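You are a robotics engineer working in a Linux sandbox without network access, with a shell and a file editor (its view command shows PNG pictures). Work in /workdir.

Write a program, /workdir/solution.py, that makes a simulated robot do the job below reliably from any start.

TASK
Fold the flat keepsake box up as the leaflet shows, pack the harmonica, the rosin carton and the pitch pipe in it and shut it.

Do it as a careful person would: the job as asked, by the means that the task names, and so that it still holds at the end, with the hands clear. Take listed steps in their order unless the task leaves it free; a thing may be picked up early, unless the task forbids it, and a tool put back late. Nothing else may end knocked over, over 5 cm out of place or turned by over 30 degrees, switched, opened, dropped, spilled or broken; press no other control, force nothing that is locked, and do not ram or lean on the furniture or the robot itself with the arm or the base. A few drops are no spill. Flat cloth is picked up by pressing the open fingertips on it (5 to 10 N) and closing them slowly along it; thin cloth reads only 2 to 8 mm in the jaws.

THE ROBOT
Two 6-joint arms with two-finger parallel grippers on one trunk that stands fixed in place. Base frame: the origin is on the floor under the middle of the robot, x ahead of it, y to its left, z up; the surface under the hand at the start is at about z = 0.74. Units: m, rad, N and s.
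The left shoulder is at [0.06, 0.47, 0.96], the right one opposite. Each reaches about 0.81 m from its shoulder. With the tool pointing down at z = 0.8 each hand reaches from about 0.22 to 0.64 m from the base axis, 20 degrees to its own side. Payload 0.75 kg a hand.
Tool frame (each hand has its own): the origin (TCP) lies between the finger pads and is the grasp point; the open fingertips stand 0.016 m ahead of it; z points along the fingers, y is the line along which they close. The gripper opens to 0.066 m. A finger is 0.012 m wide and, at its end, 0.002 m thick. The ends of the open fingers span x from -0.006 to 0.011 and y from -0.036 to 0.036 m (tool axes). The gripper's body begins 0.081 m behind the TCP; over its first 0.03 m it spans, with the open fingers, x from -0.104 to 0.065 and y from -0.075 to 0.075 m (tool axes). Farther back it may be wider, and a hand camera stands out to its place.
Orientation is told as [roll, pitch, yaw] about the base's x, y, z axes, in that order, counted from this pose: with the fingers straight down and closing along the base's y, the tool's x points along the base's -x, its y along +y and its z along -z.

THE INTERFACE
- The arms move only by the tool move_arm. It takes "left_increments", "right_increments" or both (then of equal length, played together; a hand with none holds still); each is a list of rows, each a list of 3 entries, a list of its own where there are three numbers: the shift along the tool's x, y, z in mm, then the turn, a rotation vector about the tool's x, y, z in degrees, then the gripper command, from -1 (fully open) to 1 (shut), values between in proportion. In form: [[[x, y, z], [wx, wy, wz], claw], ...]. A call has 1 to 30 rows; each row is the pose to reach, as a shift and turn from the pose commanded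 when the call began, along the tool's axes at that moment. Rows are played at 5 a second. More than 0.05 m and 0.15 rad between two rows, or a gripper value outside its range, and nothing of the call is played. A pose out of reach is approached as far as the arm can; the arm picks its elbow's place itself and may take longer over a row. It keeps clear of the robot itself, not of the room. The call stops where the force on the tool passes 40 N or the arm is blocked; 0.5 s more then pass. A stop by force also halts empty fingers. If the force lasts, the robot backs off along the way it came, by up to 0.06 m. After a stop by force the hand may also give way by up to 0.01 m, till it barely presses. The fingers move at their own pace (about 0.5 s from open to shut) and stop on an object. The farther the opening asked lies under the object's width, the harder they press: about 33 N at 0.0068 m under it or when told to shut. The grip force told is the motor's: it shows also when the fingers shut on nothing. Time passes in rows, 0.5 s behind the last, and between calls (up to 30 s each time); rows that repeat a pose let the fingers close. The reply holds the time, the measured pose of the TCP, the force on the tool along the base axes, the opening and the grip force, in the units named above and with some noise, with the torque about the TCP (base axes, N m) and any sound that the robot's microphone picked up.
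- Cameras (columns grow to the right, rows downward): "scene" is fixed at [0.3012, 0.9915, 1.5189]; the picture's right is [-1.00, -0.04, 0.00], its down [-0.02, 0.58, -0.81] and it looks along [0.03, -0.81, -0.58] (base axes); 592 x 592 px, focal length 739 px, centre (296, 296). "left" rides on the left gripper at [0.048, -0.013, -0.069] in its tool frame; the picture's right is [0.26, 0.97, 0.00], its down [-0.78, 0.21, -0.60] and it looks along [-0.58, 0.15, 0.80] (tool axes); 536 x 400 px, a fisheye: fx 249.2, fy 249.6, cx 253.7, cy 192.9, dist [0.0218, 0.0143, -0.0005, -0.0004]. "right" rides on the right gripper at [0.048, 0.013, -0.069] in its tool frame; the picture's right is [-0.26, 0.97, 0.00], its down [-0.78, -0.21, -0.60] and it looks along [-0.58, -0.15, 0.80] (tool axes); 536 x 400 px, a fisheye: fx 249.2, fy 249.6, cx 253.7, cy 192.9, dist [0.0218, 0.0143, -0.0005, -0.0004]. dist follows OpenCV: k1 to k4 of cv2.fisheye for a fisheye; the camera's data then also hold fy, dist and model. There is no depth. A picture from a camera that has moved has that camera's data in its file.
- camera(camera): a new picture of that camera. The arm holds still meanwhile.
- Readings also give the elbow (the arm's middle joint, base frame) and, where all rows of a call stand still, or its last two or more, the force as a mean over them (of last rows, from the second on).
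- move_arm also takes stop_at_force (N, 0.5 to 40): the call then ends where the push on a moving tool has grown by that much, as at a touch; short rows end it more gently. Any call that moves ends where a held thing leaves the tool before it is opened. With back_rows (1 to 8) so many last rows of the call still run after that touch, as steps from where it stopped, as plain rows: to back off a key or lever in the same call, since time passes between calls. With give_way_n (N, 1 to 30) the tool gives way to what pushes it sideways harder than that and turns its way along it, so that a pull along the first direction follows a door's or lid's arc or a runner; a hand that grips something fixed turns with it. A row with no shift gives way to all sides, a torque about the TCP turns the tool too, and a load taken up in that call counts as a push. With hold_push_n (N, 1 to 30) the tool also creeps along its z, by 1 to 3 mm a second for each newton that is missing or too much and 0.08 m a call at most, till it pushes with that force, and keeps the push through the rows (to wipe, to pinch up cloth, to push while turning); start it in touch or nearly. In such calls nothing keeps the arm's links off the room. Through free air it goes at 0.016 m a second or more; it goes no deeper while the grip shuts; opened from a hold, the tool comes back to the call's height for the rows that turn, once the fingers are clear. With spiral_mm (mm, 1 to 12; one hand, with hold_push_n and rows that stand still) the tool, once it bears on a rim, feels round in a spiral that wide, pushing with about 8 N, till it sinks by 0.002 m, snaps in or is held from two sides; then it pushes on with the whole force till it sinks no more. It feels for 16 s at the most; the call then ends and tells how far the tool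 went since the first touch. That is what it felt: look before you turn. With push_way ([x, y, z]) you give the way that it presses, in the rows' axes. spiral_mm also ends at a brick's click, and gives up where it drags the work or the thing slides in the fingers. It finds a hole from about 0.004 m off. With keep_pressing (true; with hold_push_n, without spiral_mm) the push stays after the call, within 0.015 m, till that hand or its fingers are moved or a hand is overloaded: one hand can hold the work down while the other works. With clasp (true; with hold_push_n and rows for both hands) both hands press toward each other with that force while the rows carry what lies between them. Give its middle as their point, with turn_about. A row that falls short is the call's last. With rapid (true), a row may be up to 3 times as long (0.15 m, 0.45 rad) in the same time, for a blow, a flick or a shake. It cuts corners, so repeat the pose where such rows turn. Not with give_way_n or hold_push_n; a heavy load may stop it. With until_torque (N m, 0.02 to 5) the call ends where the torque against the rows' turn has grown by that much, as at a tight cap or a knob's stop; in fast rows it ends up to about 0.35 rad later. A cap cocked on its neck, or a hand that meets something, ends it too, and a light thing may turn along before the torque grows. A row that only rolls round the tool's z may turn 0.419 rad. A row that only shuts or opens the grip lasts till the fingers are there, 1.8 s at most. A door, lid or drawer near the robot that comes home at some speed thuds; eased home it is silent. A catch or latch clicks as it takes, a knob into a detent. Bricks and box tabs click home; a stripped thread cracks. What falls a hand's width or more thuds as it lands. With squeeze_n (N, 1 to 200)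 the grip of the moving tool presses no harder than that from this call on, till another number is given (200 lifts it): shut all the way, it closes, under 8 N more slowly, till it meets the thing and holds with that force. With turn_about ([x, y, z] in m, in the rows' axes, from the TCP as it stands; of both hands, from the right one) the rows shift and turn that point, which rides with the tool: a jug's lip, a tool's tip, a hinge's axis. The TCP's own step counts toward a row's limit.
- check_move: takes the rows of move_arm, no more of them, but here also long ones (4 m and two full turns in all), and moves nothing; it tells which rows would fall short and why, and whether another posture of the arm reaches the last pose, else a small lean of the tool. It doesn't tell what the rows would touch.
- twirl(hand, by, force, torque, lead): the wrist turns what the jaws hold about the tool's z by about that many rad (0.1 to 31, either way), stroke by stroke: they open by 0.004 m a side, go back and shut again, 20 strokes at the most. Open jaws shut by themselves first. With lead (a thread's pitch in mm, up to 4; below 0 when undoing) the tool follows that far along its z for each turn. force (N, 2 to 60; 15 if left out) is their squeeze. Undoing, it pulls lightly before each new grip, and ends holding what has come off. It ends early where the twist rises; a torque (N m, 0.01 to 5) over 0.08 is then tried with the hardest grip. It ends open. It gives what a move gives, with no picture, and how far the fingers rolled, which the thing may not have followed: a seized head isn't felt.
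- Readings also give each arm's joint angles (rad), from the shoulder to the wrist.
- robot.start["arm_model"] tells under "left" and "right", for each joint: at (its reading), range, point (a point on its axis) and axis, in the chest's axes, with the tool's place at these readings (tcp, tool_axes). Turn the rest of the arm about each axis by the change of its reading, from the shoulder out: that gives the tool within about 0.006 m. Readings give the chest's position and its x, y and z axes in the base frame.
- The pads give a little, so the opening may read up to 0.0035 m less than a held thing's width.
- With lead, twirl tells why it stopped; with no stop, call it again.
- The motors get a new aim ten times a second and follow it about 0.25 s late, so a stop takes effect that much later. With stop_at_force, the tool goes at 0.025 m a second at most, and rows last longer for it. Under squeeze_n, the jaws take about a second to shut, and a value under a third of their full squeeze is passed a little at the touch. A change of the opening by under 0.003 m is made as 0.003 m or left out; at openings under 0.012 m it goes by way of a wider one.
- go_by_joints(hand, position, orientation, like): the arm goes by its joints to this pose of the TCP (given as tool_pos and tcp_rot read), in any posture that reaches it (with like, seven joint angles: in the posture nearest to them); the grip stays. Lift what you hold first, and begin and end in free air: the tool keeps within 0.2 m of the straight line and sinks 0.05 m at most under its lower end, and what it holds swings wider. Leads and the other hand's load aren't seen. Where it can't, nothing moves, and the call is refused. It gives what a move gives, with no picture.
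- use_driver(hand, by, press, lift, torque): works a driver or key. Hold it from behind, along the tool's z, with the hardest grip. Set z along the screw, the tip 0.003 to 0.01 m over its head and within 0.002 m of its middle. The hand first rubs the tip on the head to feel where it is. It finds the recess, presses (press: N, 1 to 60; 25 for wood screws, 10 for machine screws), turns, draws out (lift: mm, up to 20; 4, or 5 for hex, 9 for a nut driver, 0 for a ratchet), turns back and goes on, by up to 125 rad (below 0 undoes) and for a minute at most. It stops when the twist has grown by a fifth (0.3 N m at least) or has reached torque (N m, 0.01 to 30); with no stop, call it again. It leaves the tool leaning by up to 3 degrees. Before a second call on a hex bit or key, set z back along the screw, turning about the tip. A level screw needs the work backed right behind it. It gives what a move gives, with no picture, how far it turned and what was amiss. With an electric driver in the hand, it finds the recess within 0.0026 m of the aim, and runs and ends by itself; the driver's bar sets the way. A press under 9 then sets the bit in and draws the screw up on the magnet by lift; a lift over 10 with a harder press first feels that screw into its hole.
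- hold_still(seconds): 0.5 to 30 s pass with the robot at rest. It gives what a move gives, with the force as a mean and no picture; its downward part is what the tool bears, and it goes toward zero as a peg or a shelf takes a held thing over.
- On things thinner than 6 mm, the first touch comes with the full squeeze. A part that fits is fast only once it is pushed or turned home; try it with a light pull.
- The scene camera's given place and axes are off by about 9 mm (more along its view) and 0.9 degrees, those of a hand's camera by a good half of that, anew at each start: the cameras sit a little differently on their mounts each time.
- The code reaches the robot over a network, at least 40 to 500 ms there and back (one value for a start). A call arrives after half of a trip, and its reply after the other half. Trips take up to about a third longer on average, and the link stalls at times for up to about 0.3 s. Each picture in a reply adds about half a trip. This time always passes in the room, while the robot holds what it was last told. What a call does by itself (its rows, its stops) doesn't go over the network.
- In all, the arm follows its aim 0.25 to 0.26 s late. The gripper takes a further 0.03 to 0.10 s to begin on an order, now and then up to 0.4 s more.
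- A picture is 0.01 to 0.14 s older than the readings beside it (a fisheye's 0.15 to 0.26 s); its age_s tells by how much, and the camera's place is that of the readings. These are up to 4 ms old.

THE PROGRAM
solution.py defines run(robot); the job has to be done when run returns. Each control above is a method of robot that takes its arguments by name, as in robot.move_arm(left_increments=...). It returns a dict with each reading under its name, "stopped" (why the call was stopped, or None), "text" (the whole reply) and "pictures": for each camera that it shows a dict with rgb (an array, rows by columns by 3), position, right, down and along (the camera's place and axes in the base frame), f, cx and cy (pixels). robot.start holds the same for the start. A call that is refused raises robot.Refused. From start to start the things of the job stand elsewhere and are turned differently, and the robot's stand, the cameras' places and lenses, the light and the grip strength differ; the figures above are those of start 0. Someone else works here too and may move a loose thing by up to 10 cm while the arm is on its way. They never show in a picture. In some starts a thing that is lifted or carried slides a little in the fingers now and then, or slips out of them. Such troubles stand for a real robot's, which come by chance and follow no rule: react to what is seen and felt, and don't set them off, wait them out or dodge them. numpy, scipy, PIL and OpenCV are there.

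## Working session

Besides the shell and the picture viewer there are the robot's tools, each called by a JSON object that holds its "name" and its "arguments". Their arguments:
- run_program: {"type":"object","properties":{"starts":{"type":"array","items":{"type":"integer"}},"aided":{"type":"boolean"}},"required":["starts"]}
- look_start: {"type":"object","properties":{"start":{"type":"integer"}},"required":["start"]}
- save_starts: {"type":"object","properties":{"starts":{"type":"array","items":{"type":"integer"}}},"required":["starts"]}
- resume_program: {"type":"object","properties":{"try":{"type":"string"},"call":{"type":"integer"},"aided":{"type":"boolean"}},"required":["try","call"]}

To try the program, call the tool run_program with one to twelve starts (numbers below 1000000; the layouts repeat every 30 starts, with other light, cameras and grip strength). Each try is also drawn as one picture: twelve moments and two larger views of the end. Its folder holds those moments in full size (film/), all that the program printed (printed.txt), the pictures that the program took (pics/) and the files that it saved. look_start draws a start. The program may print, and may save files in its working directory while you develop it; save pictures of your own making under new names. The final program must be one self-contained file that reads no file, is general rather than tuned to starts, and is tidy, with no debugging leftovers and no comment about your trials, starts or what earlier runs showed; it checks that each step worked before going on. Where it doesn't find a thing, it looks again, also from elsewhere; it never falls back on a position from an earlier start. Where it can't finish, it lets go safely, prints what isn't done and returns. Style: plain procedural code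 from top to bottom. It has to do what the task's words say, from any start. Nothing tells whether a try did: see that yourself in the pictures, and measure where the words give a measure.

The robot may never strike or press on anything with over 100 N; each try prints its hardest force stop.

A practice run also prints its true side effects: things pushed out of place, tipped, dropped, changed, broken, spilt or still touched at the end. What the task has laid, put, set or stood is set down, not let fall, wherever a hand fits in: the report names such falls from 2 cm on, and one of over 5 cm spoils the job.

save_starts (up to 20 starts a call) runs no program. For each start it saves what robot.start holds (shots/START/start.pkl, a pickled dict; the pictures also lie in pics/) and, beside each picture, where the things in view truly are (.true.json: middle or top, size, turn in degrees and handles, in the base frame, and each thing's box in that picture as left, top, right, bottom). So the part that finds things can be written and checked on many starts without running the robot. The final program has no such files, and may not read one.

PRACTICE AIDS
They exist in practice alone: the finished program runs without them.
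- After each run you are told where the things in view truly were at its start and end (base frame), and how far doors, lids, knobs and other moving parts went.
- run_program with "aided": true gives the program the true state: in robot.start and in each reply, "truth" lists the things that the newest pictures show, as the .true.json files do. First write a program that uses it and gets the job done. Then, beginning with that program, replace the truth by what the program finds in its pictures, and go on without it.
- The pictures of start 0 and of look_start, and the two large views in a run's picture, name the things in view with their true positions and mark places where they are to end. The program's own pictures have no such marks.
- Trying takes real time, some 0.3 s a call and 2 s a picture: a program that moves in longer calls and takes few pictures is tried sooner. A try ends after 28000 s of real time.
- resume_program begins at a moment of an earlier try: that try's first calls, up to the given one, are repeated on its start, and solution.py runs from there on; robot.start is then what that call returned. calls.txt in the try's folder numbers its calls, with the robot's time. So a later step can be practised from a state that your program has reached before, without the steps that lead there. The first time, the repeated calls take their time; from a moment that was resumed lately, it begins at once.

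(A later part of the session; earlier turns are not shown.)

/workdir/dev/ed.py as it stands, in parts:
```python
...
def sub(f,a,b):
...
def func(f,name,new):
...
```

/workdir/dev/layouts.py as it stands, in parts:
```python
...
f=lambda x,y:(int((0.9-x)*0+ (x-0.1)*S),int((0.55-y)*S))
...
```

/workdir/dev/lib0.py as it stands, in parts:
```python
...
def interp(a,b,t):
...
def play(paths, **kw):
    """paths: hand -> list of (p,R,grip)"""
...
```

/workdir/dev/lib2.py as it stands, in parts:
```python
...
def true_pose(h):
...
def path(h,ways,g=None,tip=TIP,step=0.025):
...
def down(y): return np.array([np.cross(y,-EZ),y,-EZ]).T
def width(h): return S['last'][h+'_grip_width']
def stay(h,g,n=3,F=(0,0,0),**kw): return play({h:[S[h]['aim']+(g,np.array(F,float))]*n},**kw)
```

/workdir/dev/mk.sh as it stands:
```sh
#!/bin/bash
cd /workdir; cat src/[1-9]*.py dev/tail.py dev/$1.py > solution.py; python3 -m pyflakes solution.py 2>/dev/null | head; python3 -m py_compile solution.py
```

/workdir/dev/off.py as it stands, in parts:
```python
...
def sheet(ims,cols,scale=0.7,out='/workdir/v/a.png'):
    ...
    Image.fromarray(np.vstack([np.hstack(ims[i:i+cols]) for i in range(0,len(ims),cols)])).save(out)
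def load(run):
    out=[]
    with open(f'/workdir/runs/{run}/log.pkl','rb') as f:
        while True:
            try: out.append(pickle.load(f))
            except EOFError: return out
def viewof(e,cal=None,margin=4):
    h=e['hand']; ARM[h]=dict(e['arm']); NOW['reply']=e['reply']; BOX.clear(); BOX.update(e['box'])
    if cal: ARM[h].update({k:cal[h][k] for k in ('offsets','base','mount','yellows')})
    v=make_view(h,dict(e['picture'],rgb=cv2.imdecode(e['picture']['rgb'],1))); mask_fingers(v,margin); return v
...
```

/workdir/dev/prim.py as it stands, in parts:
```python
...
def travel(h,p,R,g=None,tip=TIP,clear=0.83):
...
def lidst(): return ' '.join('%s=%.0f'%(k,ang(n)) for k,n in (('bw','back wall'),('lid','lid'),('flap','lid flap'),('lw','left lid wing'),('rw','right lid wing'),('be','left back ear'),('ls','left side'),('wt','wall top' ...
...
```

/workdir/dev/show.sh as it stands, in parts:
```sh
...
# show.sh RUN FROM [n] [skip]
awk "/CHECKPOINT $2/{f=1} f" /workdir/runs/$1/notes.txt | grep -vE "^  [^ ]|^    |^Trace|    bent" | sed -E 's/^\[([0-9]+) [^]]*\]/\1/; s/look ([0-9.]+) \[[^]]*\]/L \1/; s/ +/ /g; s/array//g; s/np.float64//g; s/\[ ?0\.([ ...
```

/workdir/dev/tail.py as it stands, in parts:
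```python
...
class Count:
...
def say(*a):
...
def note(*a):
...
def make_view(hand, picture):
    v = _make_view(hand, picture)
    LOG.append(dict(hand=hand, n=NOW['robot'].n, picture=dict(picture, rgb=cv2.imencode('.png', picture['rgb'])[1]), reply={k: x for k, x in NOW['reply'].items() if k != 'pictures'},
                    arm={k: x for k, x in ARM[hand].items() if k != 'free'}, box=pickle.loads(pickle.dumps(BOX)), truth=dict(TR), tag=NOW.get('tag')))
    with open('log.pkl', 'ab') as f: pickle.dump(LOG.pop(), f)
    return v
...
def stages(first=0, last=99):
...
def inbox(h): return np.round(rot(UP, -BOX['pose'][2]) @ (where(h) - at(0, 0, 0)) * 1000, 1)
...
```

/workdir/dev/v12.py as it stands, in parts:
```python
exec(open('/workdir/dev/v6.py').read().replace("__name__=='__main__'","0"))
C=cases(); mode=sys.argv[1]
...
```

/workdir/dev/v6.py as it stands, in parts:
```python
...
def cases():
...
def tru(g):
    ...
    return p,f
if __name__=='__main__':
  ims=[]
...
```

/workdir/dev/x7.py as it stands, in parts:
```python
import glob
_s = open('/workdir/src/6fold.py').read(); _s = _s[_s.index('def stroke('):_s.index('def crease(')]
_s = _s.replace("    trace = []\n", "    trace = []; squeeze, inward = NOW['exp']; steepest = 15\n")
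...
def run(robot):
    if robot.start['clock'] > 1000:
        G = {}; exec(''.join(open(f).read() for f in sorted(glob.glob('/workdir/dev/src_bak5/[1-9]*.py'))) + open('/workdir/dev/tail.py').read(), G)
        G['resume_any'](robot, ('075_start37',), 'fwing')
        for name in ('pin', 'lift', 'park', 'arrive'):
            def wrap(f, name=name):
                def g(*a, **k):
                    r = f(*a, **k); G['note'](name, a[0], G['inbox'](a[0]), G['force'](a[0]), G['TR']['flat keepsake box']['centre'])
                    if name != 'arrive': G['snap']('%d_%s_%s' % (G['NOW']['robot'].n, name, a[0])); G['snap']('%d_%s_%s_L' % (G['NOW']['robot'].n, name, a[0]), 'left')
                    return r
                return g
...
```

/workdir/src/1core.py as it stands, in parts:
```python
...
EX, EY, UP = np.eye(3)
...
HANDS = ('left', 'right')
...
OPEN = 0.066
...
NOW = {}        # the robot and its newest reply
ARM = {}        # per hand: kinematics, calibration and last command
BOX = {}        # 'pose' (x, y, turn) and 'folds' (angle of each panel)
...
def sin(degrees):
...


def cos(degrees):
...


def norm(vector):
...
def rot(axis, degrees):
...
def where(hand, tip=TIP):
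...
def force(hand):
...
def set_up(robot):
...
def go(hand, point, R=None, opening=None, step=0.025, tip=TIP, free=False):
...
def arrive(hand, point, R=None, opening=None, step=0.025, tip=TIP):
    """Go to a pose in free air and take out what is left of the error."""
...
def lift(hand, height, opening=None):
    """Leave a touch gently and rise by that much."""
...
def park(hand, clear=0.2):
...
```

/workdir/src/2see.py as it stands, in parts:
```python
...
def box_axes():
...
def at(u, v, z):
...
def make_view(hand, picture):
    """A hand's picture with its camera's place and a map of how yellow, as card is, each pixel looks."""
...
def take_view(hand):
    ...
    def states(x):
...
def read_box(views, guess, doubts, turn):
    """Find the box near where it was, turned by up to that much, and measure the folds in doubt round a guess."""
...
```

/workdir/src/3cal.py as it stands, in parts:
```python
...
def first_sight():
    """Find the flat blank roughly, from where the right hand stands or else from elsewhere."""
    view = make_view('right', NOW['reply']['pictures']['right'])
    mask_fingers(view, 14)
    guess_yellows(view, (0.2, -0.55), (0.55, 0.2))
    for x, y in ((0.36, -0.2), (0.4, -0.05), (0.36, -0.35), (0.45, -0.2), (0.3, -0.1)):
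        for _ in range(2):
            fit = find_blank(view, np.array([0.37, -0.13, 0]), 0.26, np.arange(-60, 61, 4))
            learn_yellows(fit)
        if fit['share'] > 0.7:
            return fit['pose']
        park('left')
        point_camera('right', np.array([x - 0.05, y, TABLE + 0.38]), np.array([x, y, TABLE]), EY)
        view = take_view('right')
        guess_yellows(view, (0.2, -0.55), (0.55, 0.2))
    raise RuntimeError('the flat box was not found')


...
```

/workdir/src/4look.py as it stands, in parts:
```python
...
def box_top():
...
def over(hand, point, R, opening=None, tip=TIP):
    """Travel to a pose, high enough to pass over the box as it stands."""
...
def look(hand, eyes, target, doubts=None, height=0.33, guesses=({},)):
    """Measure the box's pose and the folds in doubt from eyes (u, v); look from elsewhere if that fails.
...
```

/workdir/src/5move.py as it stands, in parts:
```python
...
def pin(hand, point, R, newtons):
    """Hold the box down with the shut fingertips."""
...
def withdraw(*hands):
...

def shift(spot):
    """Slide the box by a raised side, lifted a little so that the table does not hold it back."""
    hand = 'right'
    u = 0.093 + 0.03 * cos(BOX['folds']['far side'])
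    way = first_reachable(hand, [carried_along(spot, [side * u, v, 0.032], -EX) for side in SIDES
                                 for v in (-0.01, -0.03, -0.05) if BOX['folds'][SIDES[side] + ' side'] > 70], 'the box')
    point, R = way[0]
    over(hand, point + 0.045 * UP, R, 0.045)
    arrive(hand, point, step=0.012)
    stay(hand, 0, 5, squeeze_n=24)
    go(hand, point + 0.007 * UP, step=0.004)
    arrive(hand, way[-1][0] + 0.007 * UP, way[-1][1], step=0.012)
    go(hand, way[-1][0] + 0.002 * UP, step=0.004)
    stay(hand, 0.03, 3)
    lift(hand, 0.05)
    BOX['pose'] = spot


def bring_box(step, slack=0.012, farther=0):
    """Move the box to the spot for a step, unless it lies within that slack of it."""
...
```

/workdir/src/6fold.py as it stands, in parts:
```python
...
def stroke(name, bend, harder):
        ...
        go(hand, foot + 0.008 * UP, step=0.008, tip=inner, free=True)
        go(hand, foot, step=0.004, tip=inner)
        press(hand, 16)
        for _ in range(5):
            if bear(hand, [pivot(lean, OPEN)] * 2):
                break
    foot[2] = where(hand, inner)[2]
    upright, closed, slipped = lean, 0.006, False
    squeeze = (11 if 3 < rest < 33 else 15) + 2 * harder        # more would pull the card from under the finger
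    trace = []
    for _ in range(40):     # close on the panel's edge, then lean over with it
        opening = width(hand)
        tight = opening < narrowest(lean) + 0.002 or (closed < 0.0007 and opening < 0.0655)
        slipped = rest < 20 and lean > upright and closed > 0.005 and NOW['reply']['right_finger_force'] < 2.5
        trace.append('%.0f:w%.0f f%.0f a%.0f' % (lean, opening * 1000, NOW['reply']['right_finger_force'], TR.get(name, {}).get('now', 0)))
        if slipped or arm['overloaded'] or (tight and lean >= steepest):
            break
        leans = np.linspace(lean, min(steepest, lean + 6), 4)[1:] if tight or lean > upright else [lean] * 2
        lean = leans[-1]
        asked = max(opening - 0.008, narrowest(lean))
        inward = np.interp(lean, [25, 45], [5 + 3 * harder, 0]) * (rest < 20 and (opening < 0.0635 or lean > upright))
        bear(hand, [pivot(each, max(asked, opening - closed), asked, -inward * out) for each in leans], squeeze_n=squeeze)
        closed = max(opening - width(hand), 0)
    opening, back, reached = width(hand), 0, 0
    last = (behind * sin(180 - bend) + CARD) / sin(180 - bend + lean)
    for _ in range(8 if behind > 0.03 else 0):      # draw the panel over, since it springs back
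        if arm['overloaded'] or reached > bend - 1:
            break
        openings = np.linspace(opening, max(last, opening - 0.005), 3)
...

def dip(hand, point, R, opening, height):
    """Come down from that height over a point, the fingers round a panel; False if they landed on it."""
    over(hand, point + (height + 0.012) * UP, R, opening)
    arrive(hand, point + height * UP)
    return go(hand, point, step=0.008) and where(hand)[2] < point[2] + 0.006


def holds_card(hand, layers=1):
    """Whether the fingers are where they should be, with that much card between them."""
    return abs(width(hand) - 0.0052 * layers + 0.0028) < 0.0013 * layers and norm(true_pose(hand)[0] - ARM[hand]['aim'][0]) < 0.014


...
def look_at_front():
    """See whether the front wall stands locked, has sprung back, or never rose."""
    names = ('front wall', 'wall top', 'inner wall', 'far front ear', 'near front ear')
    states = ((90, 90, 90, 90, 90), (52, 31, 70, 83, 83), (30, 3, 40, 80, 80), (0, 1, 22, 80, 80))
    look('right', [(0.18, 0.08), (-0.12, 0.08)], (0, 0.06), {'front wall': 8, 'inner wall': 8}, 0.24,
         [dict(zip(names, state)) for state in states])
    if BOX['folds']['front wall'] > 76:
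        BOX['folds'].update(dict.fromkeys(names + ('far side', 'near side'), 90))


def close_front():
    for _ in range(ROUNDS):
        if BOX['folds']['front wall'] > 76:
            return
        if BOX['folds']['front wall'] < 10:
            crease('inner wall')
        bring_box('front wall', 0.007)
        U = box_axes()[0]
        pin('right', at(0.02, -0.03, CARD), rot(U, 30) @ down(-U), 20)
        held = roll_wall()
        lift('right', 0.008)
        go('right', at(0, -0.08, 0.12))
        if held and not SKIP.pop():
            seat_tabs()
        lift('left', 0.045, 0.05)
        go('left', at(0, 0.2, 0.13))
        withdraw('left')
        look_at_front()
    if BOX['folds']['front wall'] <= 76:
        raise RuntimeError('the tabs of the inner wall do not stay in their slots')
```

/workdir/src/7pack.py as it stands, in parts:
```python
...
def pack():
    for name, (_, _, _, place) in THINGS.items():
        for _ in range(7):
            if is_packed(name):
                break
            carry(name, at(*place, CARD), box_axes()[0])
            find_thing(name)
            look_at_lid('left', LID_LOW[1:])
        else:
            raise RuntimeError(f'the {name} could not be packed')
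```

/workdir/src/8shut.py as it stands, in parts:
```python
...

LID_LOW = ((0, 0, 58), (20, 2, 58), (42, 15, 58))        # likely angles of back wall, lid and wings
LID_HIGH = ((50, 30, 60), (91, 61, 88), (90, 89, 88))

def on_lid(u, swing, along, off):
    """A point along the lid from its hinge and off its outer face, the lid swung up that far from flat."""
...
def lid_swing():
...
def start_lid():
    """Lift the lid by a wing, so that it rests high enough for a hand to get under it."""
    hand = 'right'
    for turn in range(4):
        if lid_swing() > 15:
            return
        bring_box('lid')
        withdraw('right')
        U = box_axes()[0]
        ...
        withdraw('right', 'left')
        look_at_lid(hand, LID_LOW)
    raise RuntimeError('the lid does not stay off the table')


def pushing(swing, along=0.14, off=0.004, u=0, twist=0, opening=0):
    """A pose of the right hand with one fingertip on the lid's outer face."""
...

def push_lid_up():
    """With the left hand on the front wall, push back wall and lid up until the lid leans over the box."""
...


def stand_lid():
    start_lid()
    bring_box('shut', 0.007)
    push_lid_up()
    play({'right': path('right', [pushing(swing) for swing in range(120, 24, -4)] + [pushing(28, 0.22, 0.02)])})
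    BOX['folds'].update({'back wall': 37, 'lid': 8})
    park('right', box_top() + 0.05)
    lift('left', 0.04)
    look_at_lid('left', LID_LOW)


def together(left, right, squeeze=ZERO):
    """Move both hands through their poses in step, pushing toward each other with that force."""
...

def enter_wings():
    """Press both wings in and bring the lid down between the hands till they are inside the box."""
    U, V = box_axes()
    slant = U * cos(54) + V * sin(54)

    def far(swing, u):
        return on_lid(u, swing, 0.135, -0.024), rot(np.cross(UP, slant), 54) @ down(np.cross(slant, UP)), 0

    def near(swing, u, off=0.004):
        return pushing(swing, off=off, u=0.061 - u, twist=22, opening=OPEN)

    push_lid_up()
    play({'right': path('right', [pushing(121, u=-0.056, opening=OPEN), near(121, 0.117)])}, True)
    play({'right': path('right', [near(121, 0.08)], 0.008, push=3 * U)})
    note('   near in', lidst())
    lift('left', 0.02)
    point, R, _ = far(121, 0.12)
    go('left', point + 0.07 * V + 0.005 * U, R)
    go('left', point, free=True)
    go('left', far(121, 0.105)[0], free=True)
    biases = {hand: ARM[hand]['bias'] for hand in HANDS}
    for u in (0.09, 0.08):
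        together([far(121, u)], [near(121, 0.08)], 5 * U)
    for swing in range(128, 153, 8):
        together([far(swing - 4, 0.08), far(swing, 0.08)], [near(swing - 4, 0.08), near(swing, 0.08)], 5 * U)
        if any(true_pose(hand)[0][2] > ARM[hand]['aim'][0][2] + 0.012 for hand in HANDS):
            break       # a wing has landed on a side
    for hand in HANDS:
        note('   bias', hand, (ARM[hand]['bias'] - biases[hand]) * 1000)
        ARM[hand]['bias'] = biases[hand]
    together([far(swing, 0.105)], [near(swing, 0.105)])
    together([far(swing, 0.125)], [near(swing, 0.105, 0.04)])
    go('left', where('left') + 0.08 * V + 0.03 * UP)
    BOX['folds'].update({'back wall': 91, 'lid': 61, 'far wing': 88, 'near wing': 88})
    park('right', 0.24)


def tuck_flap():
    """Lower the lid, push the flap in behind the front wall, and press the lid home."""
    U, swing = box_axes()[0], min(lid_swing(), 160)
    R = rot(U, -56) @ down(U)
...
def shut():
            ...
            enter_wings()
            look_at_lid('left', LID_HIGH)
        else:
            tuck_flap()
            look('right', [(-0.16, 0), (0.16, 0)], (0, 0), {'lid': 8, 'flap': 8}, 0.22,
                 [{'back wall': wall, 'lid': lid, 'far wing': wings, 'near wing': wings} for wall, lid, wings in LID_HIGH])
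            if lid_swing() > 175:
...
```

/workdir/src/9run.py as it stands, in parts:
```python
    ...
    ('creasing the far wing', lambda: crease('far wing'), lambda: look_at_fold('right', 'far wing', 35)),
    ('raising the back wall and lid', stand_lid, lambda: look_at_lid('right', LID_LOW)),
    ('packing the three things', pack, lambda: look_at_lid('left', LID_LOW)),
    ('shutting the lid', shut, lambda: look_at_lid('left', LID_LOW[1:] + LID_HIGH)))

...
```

```bash
cd /workdir; for d in runs/078_*; do sed -n '/CHECKPOINT pack/,$p' $d/notes.txt | grep -B4 'near in' | grep -E 'push 121|MOVE|near in' | sed -E 's/back wall=[0-9]+ //; s/flap=[0-9]+ far wing=[0-9]+ //; s/_run_code>shut>enter_wings//; s/^\[[0-9]+ [0-9]+s [0-9]+s\] +//' | tr '\n' '|' | cut -c1-520; echo " <$d"; done; grep -n '^113[0-4]\b' runs/078_start40/calls.txt | cut -c1-200; sed -n '1,3p' runs/078_start40/calls.txt
```

```text
push 121.000 lid=31 near wing=59 [ 0.356 -0.039 20.   ]|   MOVE 1164 [18 13 -1] -1 |near in lid=29 near wing=68 [ 0.373 -0.027 18.   ]|push 121.000 lid=36 near wing=47 [ 0.364 -0.034 17.   ]|near in lid=42 near wing=60 [ 0.365 -0.034 17.   ]|push 121.000 lid=36 near wing=59 [ 0.363 -0.038 18.   ]|near in lid=41 near wing=60 [ 0.364 -0.038 18.   ]|push 121.000 lid=36 near wing=59 [ 0.367 -0.037 17.   ]|near in lid=42 near wing=60 [ 0.369 -0.036 18.   ]|push 121.000 lid=35 near wing=59 [ 0.365 -0.036 17.   ]|near in 
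 <runs/078_start36
push 121.000 lid=30 near wing=58 [ 0.364 -0.034 17.   ]|near in lid=33 near wing=92 [ 0.366 -0.034 17.   ]|push 121.000 lid=32 near wing=59 [ 0.368 -0.039 17.   ]|near in lid=41 near wing=59 [ 0.371 -0.038 18.   ]|push 121.000 lid=32 near wing=59 [ 0.366 -0.04  16.   ]|near in lid=41 near wing=59 [ 0.367 -0.039 17.   ]|push 121.000 lid=32 near wing=58 [ 0.367 -0.037 16.   ]|near in lid=41 near wing=59 [ 0.369 -0.037 17.   ]|push 121.000 lid=32 near wing=58 [ 0.366 -0.036 17.   ]|near in lid=41 near wing=59 [ 0.367 
 <runs/078_start38
push 121.000 lid=30 near wing=65 [ 0.362 -0.041 17.   ]|   MOVE 1133 [-15   5   0] -3 |   MOVE 1134 [34 20  0] -1 |near in lid=23 near wing=68 [ 0.381 -0.016 13.   ]|push 121.000 lid=32 near wing=58 [ 0.36  -0.041 17.   ]|   MOVE 1221 [20  9  0] 3 |near in lid=32 near wing=75 [ 0.38  -0.032 20.   ]|push 121.000 lid=34 near wing=59 [ 0.36 -0.04 17.  ]|   MOVE 1309 [19  8  0] 1 |near in lid=33 near wing=76 [ 0.379 -0.032 18.   ]|
 <runs/078_start40
 <runs/078_start42
 <runs/078_start44
push 121.000 lid=31 near wing=61 [ 0.365 -0.037 16.   ]|   MOVE 1111 [17  9  1] 1 |near in lid=30 near wing=76 [ 0.382 -0.028 17.   ]|push 121.000 lid=35 near wing=51 [ 0.364 -0.035 16.   ]|near in lid=39 near wing=76 [ 0.365 -0.035 17.   ]|push 121.000 lid=38 near wing=49 [ 0.365 -0.04  16.   ]|near in lid=42 near wing=62 [ 0.367 -0.039 17.   ]|push 121.000 lid=38 near wing=55 [ 0.364 -0.04  16.   ]|near in lid=42 near wing=62 [ 0.367 -0.039 17.   ]|push 121.000 lid=38 near wing=53 [ 0.363 -0.039 16.   ]|near in l
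 <runs/078_start47
 <runs/078_start48
push 121.000 lid=29 near wing=59 [ 0.367 -0.04  17.   ]|near in lid=32 near wing=86 [ 0.37  -0.039 18.   ]|push 121.000 lid=33 near wing=56 [ 0.365 -0.04  17.   ]|near in lid=40 near wing=60 [ 0.366 -0.04  17.   ]|push 121.000 lid=33 near wing=59 [ 0.367 -0.039 17.   ]|   MOVE 1374 [7 3 1] 2 |near in lid=38 near wing=64 [ 0.374 -0.036 19.   ]|push 121.000 lid=35 near wing=59 [ 0.365 -0.039 17.   ]|   MOVE 1429 [7 3 0] 2 |near in lid=36 near wing=85 [ 0.372 -0.036 19.   ]|push 121.000 lid=19 near wing=54 [ 0.366 -0.
 <runs/078_start53
push 121.000 lid=30 near wing=65 [ 0.365 -0.036 18.   ]|near in lid=33 near wing=102 [ 0.366 -0.036 18.   ]|push 121.000 lid=31 near wing=62 [ 0.363 -0.039 18.   ]|near in lid=32 near wing=99 [ 0.365 -0.039 18.   ]|push 121.000 lid=33 near wing=62 [ 0.364 -0.036 18.   ]|near in lid=33 near wing=100 [ 0.364 -0.036 18.   ]|push 121.000 lid=33 near wing=62 [ 0.365 -0.04  17.   ]|near in lid=32 near wing=98 [ 0.368 -0.04  18.   ]|push 121.000 lid=18 near wing=60 [ 0.365 -0.034 18.   ]|near in lid=18 near wing=60 [ 0.36
 <runs/078_start56
push 121.000 lid=30 near wing=62 [ 0.373 -0.035 16.   ]|   MOVE 1739 [-11   4   0] -2 |   MOVE 1740 [32  8  0] 0 |near in lid=28 near wing=64 [ 0.394 -0.023 14.   ]|push 121.000 lid=34 near wing=52 [ 0.372 -0.036 16.   ]|near in lid=41 near wing=60 [ 0.374 -0.035 17.   ]|push 121.000 lid=37 near wing=49 [ 0.372 -0.036 16.   ]|near in lid=42 near wing=60 [ 0.374 -0.035 17.   ]|push 121.000 lid=37 near wing=52 [ 0.371 -0.035 16.   ]|   MOVE 2022 [ 8 -1  0] 3 |near in lid=43 near wing=59 [ 0.379 -0.036 19.   ]|
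 <runs/078_start58
push 121.000 lid=30 near wing=60 [ 0.365 -0.041 17.   ]|   MOVE 1195 [9 3 1] 3 |near in lid=33 near wing=92 [ 0.373 -0.039 20.   ]|push 121.000 lid=35 near wing=48 [ 0.362 -0.04  17.   ]|near in lid=42 near wing=60 [ 0.365 -0.039 18.   ]|push 121.000 lid=48 near wing=35 [ 0.363 -0.037 17.   ]|   MOVE 1359 [15  5  0] 5 |near in lid=49 near wing=53 [ 0.378 -0.032 22.   ]|push 121.000 lid=101 near wing=35 [ 0.365 -0.04  17.   ]|near in lid=100 near wing=35 [ 0.365 -0.04  17.   ]|push 121.000 lid=90 near wing=34 [ 0.36
 <runs/078_start59
push 121.000 lid=31 near wing=57 [ 0.367 -0.034 16.   ]|   MOVE 1111 [11  3  2] 4 |near in lid=32 near wing=87 [ 0.376 -0.032 19.   ]|push 121.000 lid=36 near wing=45 [ 0.368 -0.035 17.   ]|near in lid=42 near wing=53 [ 0.369 -0.035 17.   ]|
 <runs/078_start67
1130:1130 1971.2 s move_arm
1131:1131 1974.0 s move_arm
1132:1132 1977.0 s move_arm
1133:1133 1979.2 s move_arm
1134:1134 1980.8 s move_arm
1 1.9 s move_arm
2 6.2 s move_arm
3 7.4 s move_arm
```

```bash
cd /workdir; cat > /tmp/e2.py <<'E'
exec(open('/workdir/dev/ed.py').read())
# stroke: push inward only where it helps
sub('6fold.py','''    squeeze = (11 if 3 < rest < 33 else 15) + 2 * harder        # more would pull the card from under the finger
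''','''    squeeze, helping = 11 if 3 < rest < 33 else 15, 0       # more would pull the card from under the finger
    if side < 0:        # here the arm gives way outward, which a push toward the hinge makes up for
        squeeze, helping = squeeze + 2 * harder, (5 + 3 * harder) * (rest < 20)
    elif rest < 3:
        squeeze = 13
''')
sub('6fold.py','''np.interp(lean, [25, 45], [5 + 3 * harder, 0]) * (rest < 20 and (opening < 0.0635 or lean > upright))''','''np.interp(lean, [25, 45], [helping, 0]) * (opening < 0.0635 or lean > upright)''')
sub('6fold.py','''    if BOX['folds']['front wall'] > 76:
        BOX['folds'].update(dict''','''    if BOX['folds']['front wall'] > 62:     # unlocked, it springs back farther than that
        BOX['folds'].update(dict''')
sub('6fold.py','''        if BOX['folds']['front wall'] > 76:
            return''','''        if BOX['folds']['front wall'] == 90:
            return''')
sub('6fold.py','''    if BOX['folds']['front wall'] <= 76:''','''    if BOX['folds']['front wall'] < 90:''')
sub('5move.py','''    point, R = way[0]
    over(hand, point + 0.045 * UP, R, 0.045)
    arrive(hand, point, step=0.012)
    stay(hand, 0, 5, squeeze_n=24)
    go(hand, point + 0.007 * UP, step=0.004)
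    arrive(hand, way[-1][0] + 0.007 * UP, way[-1][1], step=0.012)
    go(hand, way[-1][0] + 0.002 * UP, step=0.004)
    stay(hand, 0.03, 3)
    lift(hand, 0.05)
    BOX['pose'] = spot
''','''    if dip(hand, *way[0], 0.045, 0.028) and stay(hand, 0, 5, squeeze_n=24) and 0.001 < width(hand) < 0.008:
        go(hand, way[0][0] + 0.007 * UP, step=0.004)
        arrive(hand, way[-1][0] + 0.007 * UP, way[-1][1], step=0.012)
        go(hand, way[-1][0] + 0.002 * UP, step=0.004)
        BOX['pose'] = spot
    note('shift w %.1f' % (width(hand) * 1000), BOX['pose'] is spot)
    stay(hand, max(width(hand), 0.03), 3)
    lift(hand, 0.05)
''')
s=open('/workdir/src/6fold.py').read(); i=s.index('def dip('); j=s.index('def holds_card'); dip=s[i:j]; open('/workdir/src/6fold.py','w').write(s[:i]+s[j:])
sub('5move.py','def shift(spot):',dip+'def shift(spot):')
sub('3cal.py',"view = make_view('right', NOW['reply']['pictures']['right'])","view = take_view('right')")
sub('8shut.py','''LID_LOW = ((0, 0, 58), (20, 2, 58), (42, 15, 58))        # likely angles of back wall, lid and wings
LID_HIGH = ((50, 30, 60), (91, 61, 88), (90, 89, 88))''','''LID_STATES = {      # likely angles of back wall, lid and wings
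    'flat': (0, 0, 58), 'started': (20, 2, 58), 'raised': (37, 13, 58), 'entered': (91, 61, 88), 'shut': (90, 89, 88)}''')
func('8shut.py','look_at_lid','''
def lid_guesses(states):
    return [{'back wall': wall, 'lid': lid, 'flap': 84, 'far wing': wings, 'near wing': wings}
            for wall, lid, wings in map(LID_STATES.get, states)]


def look_at_lid(hand, *states):
    """Measure how the lid stands, which is thought to be near one of these states."""
    doubts = {'back wall': 10, 'lid': 10, 'flap': 5, 'far wing': 4, 'near wing': 4}
    look(hand, [(-0.12, -0.05), (0.12, 0.02)], (0, -0.07), doubts, 0.36, lid_guesses(states))
''')
sub('8shut.py',"look_at_lid(hand, LID_LOW)","look_at_lid(hand, 'flat', 'started', 'raised')")
func('8shut.py','push_lid_up','''
def push_lid_up(u):
    """With the left hand on the front wall, push back wall and lid up until the lid leans over the box."""
    hand, swing, U = 'right', lid_swing(), box_axes()[0]
    withdraw('right')
    pin('left', at(0, 0.093, 0.056), rot(U, -45) @ down(U), 18)
    note('   pin', ARM['left']['press'], force('left'), inbox('left'))
    travel(hand, *pushing(swing, 0.22, 0.04, u), clear=box_top() + 0.05)
    arrive(hand, *pushing(swing, off=0.03, u=u))
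    for swings in np.array_split(np.linspace(swing, 121, 33), 3):
        play({hand: path(hand, [pushing(each, u=u) for each in swings])}, True)
    note('   push', swings[-1], lidst())


def let_lid_back(u):
    """Follow the lid as it springs back, and take the right hand from under it."""
    play({'right': path('right', [pushing(swing, u=u) for swing in range(120, 24, -4)] + [pushing(28, 0.22, 0.02, u)])})
    BOX['folds'].update(lid_guesses(['raised'])[0])
    park('right', box_top() + 0.05)
''')
func('8shut.py','stand_lid','''
def stand_lid():
    start_lid()
    bring_box('shut', 0.007)
    push_lid_up(0)
    let_lid_back(0)
    lift('left', 0.04)
    look_at_lid('left', 'started', 'raised')
''')
func('8shut.py','enter_wings','''
def enter_wings():
    """Press both wings in and bring the lid down between the hands till they are inside the box."""
    U, V = box_axes()
    slant = U * cos(54) + V * sin(54)

    def far(swing, u):
        return on_lid(u, swing, 0.135, -0.023), rot(np.cross(UP, slant), 54) @ down(np.cross(slant, UP)), 0

    def near(swing, u, off=0.004):      # one finger on the lid, the other round its edge on the wing
        return pushing(swing, off=off, u=0.06 - u, twist=25, opening=OPEN)

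    def pressing(swings, u=0.077):
        u = NOW.get('sabotage', u)
        together([far(swing, u) for swing in swings], [near(swing, u) for swing in swings], 5 * U)

    push_lid_up(-0.057)
    play({'right': path('right', [pushing(121, u=-0.057, opening=OPEN), near(121, 0.117)])}, True)
    note('   near ready', lidst())
    lift('left', 0.02)
    point, R, _ = far(121, 0.12)
    go('left', point + 0.07 * V + 0.005 * U, R)
    go('left', point, free=True)
    together([far(121, 0.105)], [near(121, 0.105)])
    biases = {hand: ARM[hand]['bias'] for hand in HANDS}
    pressing([121], 0.09)
    pressing([121])
    for swing in range(128, 153, 8):
        pressing([swing - 4, swing])
        landed = any(true_pose(hand)[0][2] > ARM[hand]['aim'][0][2] + 0.012 for hand in HANDS)
        if landed:      # a wing stands on a side
            swing = 121
            pressing([swing])
            break
    NOW.pop('sabotage', None)
    for hand in HANDS:
        ARM[hand]['bias'] = biases[hand]
    together([far(swing, 0.105)], [near(swing, 0.105)])
    together([far(swing, 0.125)], [near(swing, 0.117) if landed else near(swing, 0.105, 0.04)])
    go('left', where('left') + 0.08 * V + 0.03 * UP)
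    if landed:
        go('right', *pushing(121, u=-0.057, opening=OPEN))
        let_lid_back(-0.057)
    else:
        BOX['folds'].update(lid_guesses(['entered'])[0])
        park('right', 0.24)
''')
sub('8shut.py',"""            look_at_lid('left', LID_HIGH)
""","""            look_at_lid('left', 'raised', 'entered')
""")
sub('8shut.py',"""{'lid': 8, 'flap': 8}, 0.22,
                 [{'back wall': wall, 'lid': lid, 'far wing': wings, 'near wing': wings} for wall, lid, wings in LID_HIGH])""","""{'lid': 8, 'flap': 8}, 0.22,
                 lid_guesses(['raised', 'entered', 'shut']))""")
sub('7pack.py',"look_at_lid('left', LID_LOW[1:])","look_at_lid('left', 'raised')")
sub('9run.py',"look_at_lid('right', LID_LOW)","look_at_lid('right', 'flat', 'started', 'raised')")
sub('9run.py',"look_at_lid('left', LID_LOW))","look_at_lid('left', 'started', 'raised'))")
sub('9run.py',"look_at_lid('left', LID_LOW[1:] + LID_HIGH)","look_at_lid('left', 'raised', 'entered', 'shut')")
E
python3 /tmp/e2.py; grep -n 'LID_LOW\|LID_HIGH' src/*.py dev/dry2.py; dev/mk.sh x2; cat dev/dry2.py | head -70
cat > dev/v13.py <<'E'
exec(open('/workdir/dev/off.py').read())
L=load('078_start42'); ims=[]
for e in [e for e in L if e['hand']=='left'][:12:2]:
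    v=viewof(e); ims.append(np.clip(v['rgb'],0,255).astype(np.uint8)[::-1,::-1].copy())
ims+=[np.array(Image.open('/workdir/shots/42/pics/000_%s.png'%h).convert('RGB'))[::-1,::-1].copy() for h in HANDS]
sheet(ims,4,0.7)
E
python3 dev/v13.py
```

```text
"""Kinematic dry run of all steps with scripted sight: reach and clearance from the leaflet."""
import sys,pickle,json,os,traceback
import numpy as np, cv2
from scipy.spatial.transform import Rotation as Rot
code=compile(open('/workdir/solution.py').read(),'/workdir/solution.py','exec'); os.makedirs('/tmp/dry',exist_ok=True); os.chdir('/tmp/dry')
def one(n,seed,first,last,noise):
    rng=np.random.default_rng(seed); st=pickle.load(open(f'/workdir/shots/{n}/start.pkl','rb'))
    tr={t['name']:t for c in ('scene','left','right') for t in json.load(open(f'/workdir/shots/{n}/pics/000_{c}.true.json'))['things']}
    G={}; exec(code,G); M={}; exec(code,M); lf=tr.get('box leaflet',dict(centre=[2,2],yaw=90,size=[0.42,0.193,0.265])); near={}
    RL=M['rot'](M['UP'],lf['yaw']); cl=np.r_[lf['centre'][:2],0.74]; sz=np.array(lf['size']); ax=int(np.argmin(sz[:2]))
    body=np.array([(x,y,z) for x,s,z in ((0.028,0.075,-0.1),(-0.028,0.075,-0.1),(-0.104,0.024,-0.1),(0.065,0.03,-0.07),(0,0.036,0.016),(0.03,0.066,-0.04),(-0.025,0.066,-0.05),(0,0.03,-0.25)) for y in (s,-s)])
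    class Robot:
        class Refused(Exception): pass
        start=st
        def __init__(s):
            M['set_up'](s); s.r=dict(st); s.cmd={h:M['ARM'][h]['command'] for h in M['HANDS']}; s.q={h:M['ARM'][h]['q'] for h in M['HANDS']}; s.n=0; s.pts={}
        def move_arm(s,**k):
            s.r=dict(s.r); s.n+=1; s.r['clock']+=0.5+0.2*max(len(v) for kk,v in k.items() if 'incr' in kk)
            for h in M['HANDS']:
                rows=k.get(h+'_increments')
                if not rows: continue
                p0,R0=s.cmd[h]; prev=s.cmd[h]; assert len(rows)<=30
                for d,w,g in rows:
                    cur=(p0+R0@np.array(d)/1000,R0@M['matrix'](np.radians(w)))
                    assert np.linalg.norm(cur[0]-prev[0])<0.05 and np.linalg.norm(M['rotvec'](cur[1]@prev[1].T))<0.15 and -1<=g<=1,('row too long',h,cur[0]-prev[0])
                    prev=cur; P=cur[0]+body@cur[1].T; L=(P-cl)@RL; L=abs(L); hz=P[:,2]-0.74
                    gap=np.maximum.reduce([L[:,1-ax]-sz[1-ax]/2,L[:,ax]-sz[ax]/2*(1-hz/sz[2]),hz-sz[2]]).min(); tag=G['NOW'].get('tag','')+':'+'>'.join([f.name for f in traceback.extract_stack(limit=12) if 'solution' in f.filename and f.name not in ('g','play','stages','<lambda>','go','travel','stay','bear')][-3:]) if (d,w,g)==tuple(rows[0]) else tag
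                    if gap<0.012: near[tag,h,'leaflet']=min(near.get((tag,h,'leaflet'),1),gap)
                    s.pts[h]=P
                    if len(s.pts)==2 and len([x for x in k if 'incr' in x])==1:
                        gap=np.linalg.norm(s.pts['left'][:,None]-s.pts['right'][None],axis=2).min()
                        if gap<0.05: near[tag,h,'hand']=min(near.get((tag,h,'hand'),1),gap)
                    if P[:,0].min()<0.17: near[tag,h,'trunk']=min(near.get((tag,h,'trunk'),1),P[:,0].min())
                    r=np.linalg.norm(cur[0]-0.2*cur[1][:,2]-M['ARM'][h]['shoulder'])
                    if r>0.6: near[tag,h,'reach']=max(near.get((tag,h,'reach'),0),r)
                    qc=M['inverse'](h,*cur,s.q[h])[0]; qc=qc-M['SAG']*M['forward'](h,qc)[2][2]; s.q[h]=np.clip(s.q[h],qc-M['FRICTION'],qc+M['FRICTION'])
                s.cmd[h]=cur; a=G['ARM'][h]; qq=s.q[h] if not a['strain'].any() else s.q[h]-a['strain']; p,R,_=M['forward'](h,qq)
                s.r[h+'_tool_pos']=list(p); s.r[h+'_tcp_rot']=list(Rot.from_matrix(R@M['FINGERS_DOWN']).as_euler('xyz')); s.r[h+'_joint angles']=list(np.insert(qq,2,0)); s.r[h+"_grip_width"]=max((1-g)*0.033,0.002); s.r[h+'_ft_force']=[0,0,a.get('press',0)]
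            return s.r
    b=tr['flat keepsake box']; BOX=G['BOX']; TH={k:[np.r_[tr[k]['centre'][:2],0.74],M['rot'](M['UP'],tr[k]['yaw'])[:,0]] for k in G['THINGS']}; cnt={}
    def cal(): BOX.update(pose=np.r_[b['centre'][:2],b['yaw']%360-180],folds=dict(M['FLAT'])); G['park']('right'); G['park']('left')
    def read_box(views,guess,doubts,turn):
        f=dict(guess); pose=BOX['pose'].copy()
        for k,d in doubts.items():
            if d==25 and k in G['CREASES']: f[k]=min(f[k]+20,G['CREASES'][k][4]+3)
        tag=G['NOW']['tag']; cover=0
        if tag=='front' and 'front wall' in doubts: cover=-abs(f['front wall']-(90 if G['NOW'].get('seats',0)>seed%2 else 52))
        if tag in ('stand','pack') and 'lid' in doubts: cover=-abs(f['back wall']-BOX['folds']['back wall'])
        if tag=='shut' and 'lid' in doubts: cover=-abs(f['lid']-(BOX['folds']['lid'] if G['NOW'].get('enters',0)>seed%2 else 30))
        if not doubts: a=rng.uniform(0,7); k=noise*(0.58 if tag=='front' and BOX['pose'][0]<0.35 else 1); pose=pose+k*np.r_[np.cos(a)*0.0115,np.sin(a)*0.0115,rng.choice([-3.5,3.5])]
        return dict(pose=pose,folds=f,share=1,cover=cover,error=np.zeros(3),doubts={})
    G.update(take_view=lambda h: G['stay'](h),read_box=read_box,noted=lambda *a:0,note=lambda *a:0,ck=lambda *a:0,holds=lambda n:True,holds_card=lambda *a:True,say=lambda *a: print(*[l[:150] for l in a[0].split('\n') if 'File' in l and 'line' in l][1:]))
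    def match(views,name,low,high,cell):
        if name in G['SEEN']: TH[name]=G['SEEN'][name]
        return (0.9,*TH[name])
    G['match_thing']=match; rw=G['roll_wall']; G['roll_wall']=lambda: rw() or True
    def counted(k,f):
        def g(): G['NOW'][k]=G['NOW'].get(k,0)+1; f()
        return g
    G['seat_tabs']=counted('seats',G['seat_tabs']); G['enter_wings']=counted('enters',G['enter_wings']); G['TRIES']=2
    rk=G['draw_nearer']; G['draw_nearer']=lambda n: (print(' rake',n,G['NOW']['tag']),rk(n))
    S=G['STAGES']; E=lambda n,f:(n,(n,f,lambda:0)); S[0]=E('calibrate',cal)
    if first>1: S[1]=E('room',lambda: (G['SEEN'].update(TH)))
    if last=='shut':
        def jump(): BOX.update(pose=np.array(G['SPOTS']['shut']),folds=dict({k:90 for k in M['FLAT']},**{'back wall':18,'lid':2,'far wing':58,'near wing':58}))
        S[1:]=[E('jump',jump),E('stand',G['stand_lid']),E('shut',G['shut'])]
    if last=='items':
        def jump(): BOX.update(pose=np.array(G['SPOTS']['shut']),folds=dict({k:90 for k in M['FLAT']},**{'back wall':37,'lid':8}))
        S[2:]=[E('jump',jump),E('pack',G['pack'])]
    exec(os.environ.get('PRE',''),G); r=Robot(); G['set_up'](r); G['stages'](); print(n,seed,r.n,'moves %.0f s'%r.r['clock'],{' '.join(map(str,k)).replace('>send',''):round(float(v),3) for k,v in near.items() if k[2]=='reach' or (k[2]=='trunk' and v<0.158) or (k[2]=='hand' and v<0.012) or (k[2]=='leaflet' and v<-0.01 and os.environ.get('LEAF'))},flush=True)
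```

View /workdir/v/a.png

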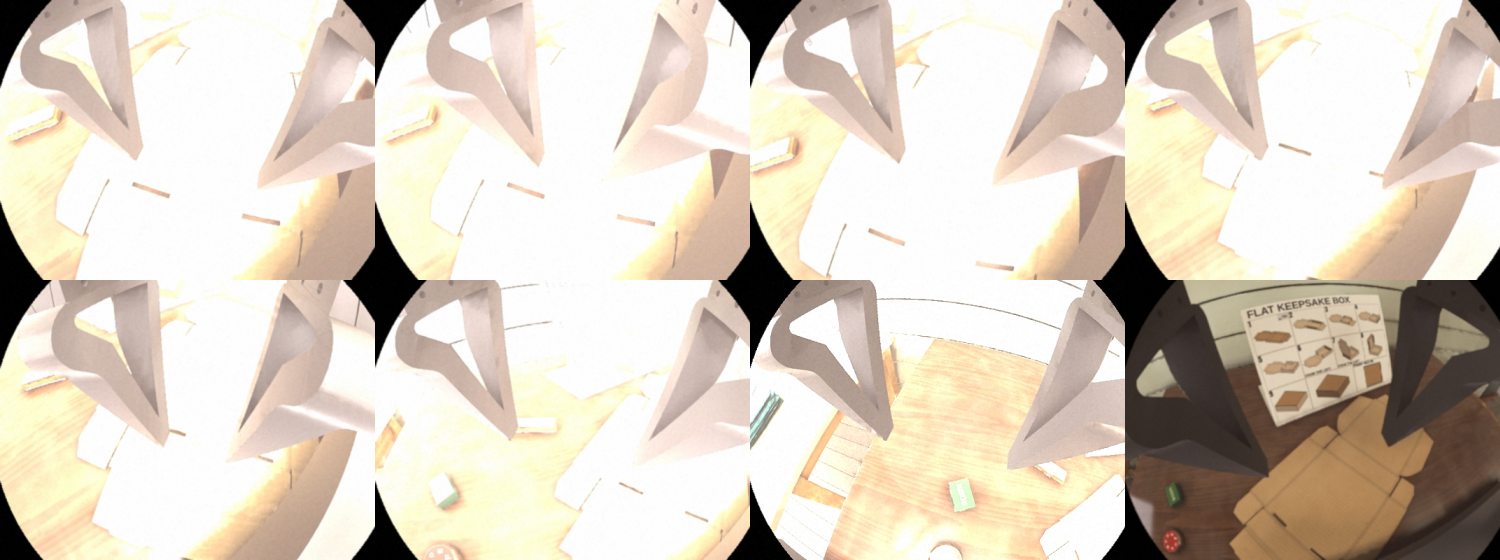

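```bash
cd /workdir; sed -n '70,90p' dev/dry2.py; export OMP_NUM_THREADS=1; (python3 dev/dry2.py shut 0 1 2 3 4 5 6 7 2>&1 | grep -v File | cut -c1-200 > /tmp/o0 & PRE='
_t=together; _c=[0]
def together(*a):
    _t(*a); _c[0]+=1
    if _c[0]==6: ARM["right"]["aim"]=(ARM["right"]["aim"][0]-0.02*UP,ARM["right"]["aim"][1])
' python3 dev/dry2.py shut 1 3 5 7 9 11 2>&1 | grep -v File | cut -c1-200 > /tmp/o1; wait); cat /tmp/o0; echo; cat /tmp/o1
```

```text
    exec(os.environ.get('PRE',''),G); r=Robot(); G['set_up'](r); G['stages'](); print(n,seed,r.n,'moves %.0f s'%r.r['clock'],{' '.join(map(str,k)).replace('>send',''):round(float(v),3) for k,v in near.items() if k[2]=='reach' or (k[2]=='trunk' and v<0.158) or (k[2]=='hand' and v<0.012) or (k[2]=='leaflet' and v<-0.01 and os.environ.get('LEAF'))},flush=True)
for a in sys.argv[2:]:
    one(int(a)%30,int(a),2 if sys.argv[1]=='box' else 0,sys.argv[1],float(os.environ.get('NOISE',1)))
DONE 
0 0 79 moves 181 s {}
DONE 
1 1 112 moves 244 s {}
DONE 
2 2 79 moves 180 s {}
DONE 
3 3 112 moves 244 s {}
DONE 
4 4 79 moves 181 s {}
DONE 
5 5 112 moves 244 s {}
DONE 
6 6 79 moves 181 s {}
DONE 
7 7 112 moves 246 s {}

DONE 
1 1 114 moves 252 s {}
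DONE 
3 3 114 moves 251 s {}
DONE 
5 5 114 moves 251 s {}
DONE 
7 7 114 moves 253 s {}
DONE 
9 9 114 moves 252 s {}
DONE 
11 11 114 moves 253 s {}
```

```bash
cd /workdir; cat > dev/v14.py <<'E'
exec(open('/workdir/dev/v6.py').read().replace("__name__=='__main__'","0"))
for r,g in cases():
    if g[0]['tag']!='shut' or len(g)<2 or r[-2:]=='40': continue
    views=[viewof(e) for e in g]; p,f=tru(g); a=ARM[g[0]['hand']]; a['yellows']=np.interp([0,0.7],[0,1],a['yellows'])
    if g[0]['hand']=='right': gs,d=['raised','entered','shut'],{'lid': 8, 'flap': 8}
    else: gs,d=['raised','entered'],{'back wall': 10, 'lid': 10, 'flap': 5, 'far wing': 4, 'near wing': 4}
    fits=[read_box(views,dict(BOX['folds'],**gu),d,12) for gu in lid_guesses(gs)]
    print(r[-2:],g[0]['hand'],[round(f[k]) for k in ('back wall','lid','flap')],[(round(x['cover']),round(float(x['share']),2),[round(x['folds'][k]) for k in ('back wall','lid','flap')],round(x['doubts']['lid'],1),round(norm(x['pose'][:2]-p[:2])*1000)) for x in fits])
E
python3 dev/v14.py | sed 's/np.float64//g'
python3 - <<'E'
s=open('/workdir/dev/tail.py').read()
s=s.replace("open('log.pkl', 'ab')","open('log_%s.pkl' % NOW.get('tag'), 'ab')")
open('/workdir/dev/tail.py','w').write(s)
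s=open('/workdir/dev/off.py').read()
i=s.index('def load(run)'); j=s.index('def viewof')
s=s[:i]+'''def load(run):
    out=[]
    for name in glob.glob(f'/workdir/runs/{run}/log*.pkl'):
        with open(name,'rb') as f:
            while True:
                try: out.append(pickle.load(f))
                except EOFError: break
    return sorted(out,key=lambda e:e['n'])
'''+s[j:]
open('/workdir/dev/off.py','w').write(s)
E
cat > dev/x8.py <<'E'
def run(robot):
    robot = Count(robot); set_up(robot)
    if int(robot.start['left_tool_pos'][0] * 1e4) % 2: NOW['sabotage'] = 0.1; say('SABOTAGE')
    stages()
E
dev/mk.sh x8; cat dev/layouts.py | head -20
```

```text
35 left [90, 60, 85] [(13997, 0.42, [7, 0, 84], (10.0), 6), (42515, 0.9, [87, 64, 80], (0.8), 4)]
35 right [91, 90, 91] [(43974, 0.4, [38, 11, 84], (4.7), 7), (72395, 0.7, [89, 86, 93], (0.7), 3), (73384, 0.82, [90, 89, 84], (0.3), 3)]
41 left [91, 63, 79] [(14191, 0.43, [7, 0, 84], (10.0), 9), (42601, 0.91, [88, 65, 75], (0.8), 6)]
41 right [91, 90, 90] [(48947, 0.63, [38, 23, 84], (3.1), 6), (70390, 0.76, [87, 88, 93], (0.6), 6), (71172, 0.78, [90, 90, 84], (0.6), 6)]
51 left [91, 62, 76] [(13268, 0.1, [12, 0, 84], (10.0), 6), (41577, 0.88, [85, 68, 71], (0.9), 3)]
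51 right [91, 90, 90] [(48921, 0.72, [38, 28, 84], (3.4), 4), (74074, 0.8, [88, 87, 55], (0.7), 6), (74831, 0.87, [90, 89, 84], (0.3), 7)]
54 left [91, 62, 77] [(11862, 0.1, [12, 0, 84], (10.0), 16), (42857, 0.89, [87, 66, 70], (0.8), 7)]
54 right [91, 90, 90] [(43200, 0.69, [37, 24, 84], (8.0), 7), (72093, 0.72, [89, 85, 99], (0.7), 5), (72968, 0.82, [90, 90, 84], (0.9), 5)]
import json,numpy as np,cv2
S=1000
im=np.full((1250,800,3),255,np.uint8)
f=lambda x,y:(int((0.9-x)*0+ (x-0.1)*S),int((0.55-y)*S))
def rectp(c,s,yaw):
    a=np.radians(yaw);R=np.array([[np.cos(a),-np.sin(a)],[np.sin(a),np.cos(a)]])
    return np.array([np.array(c[:2])+R@[i*s[0]/2,j*s[1]/2] for i,j in((1,1),(1,-1),(-1,-1),(-1,1))])
for x in np.arange(0.1,0.9,0.1): cv2.line(im,f(x,.55),f(x,-.7),(220,220,220)); cv2.putText(im,'%.1f'%x,f(x,.53),0,0.4,0)
for y in np.arange(-.7,.55,0.1): cv2.line(im,f(.1,y),f(.9,y),(220,220,220)); cv2.putText(im,'%.1f'%y,f(.1,y),0,0.4,0)
for n in range(30):
    T={t['name']:t for c in('scene','left','right') for t in json.load(open(f'shots/{n}/pics/000_{c}.true.json'))['things']}
    for k,col in(('harmonica',(200,0,0)),('rosin carton',(0,160,0)),('pitch pipe',(0,0,220)),('box leaflet',(0,0,0))):
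        if k not in T: print(n,'no',k); continue
        t=T[k]; P=rectp(t['centre'],t['size'],t['yaw'])
        if k=='box leaflet':
            i=np.argsort(P[:,0])[:2]; cv2.line(im,f(*P[i[0]]),f(*P[i[1]]),col,1,cv2.LINE_AA); cv2.putText(im,str(n),f(*P[i[np.argmin(P[i,1])]]),0,0.35,col)
            b=T['flat keepsake box']; print(n,'box',b['centre'][:2],(b['yaw']%360)-180,'tent',np.round(P[i],2).tolist(),[x for x in T if 'keepsake' not in x and x not in('harmonica','rosin carton','pitch pipe','box leaflet')])
        else: cv2.polylines(im,[np.array([f(*p) for p in P])],True,col,1,cv2.LINE_AA)
    cv2.circle(im,f(*T['flat keepsake box']['centre'][:2]),3,(0,140,200),-1)
for y in(.47,-.47): cv2.circle(im,f(.06,y),590,(200,0,200),1)
```

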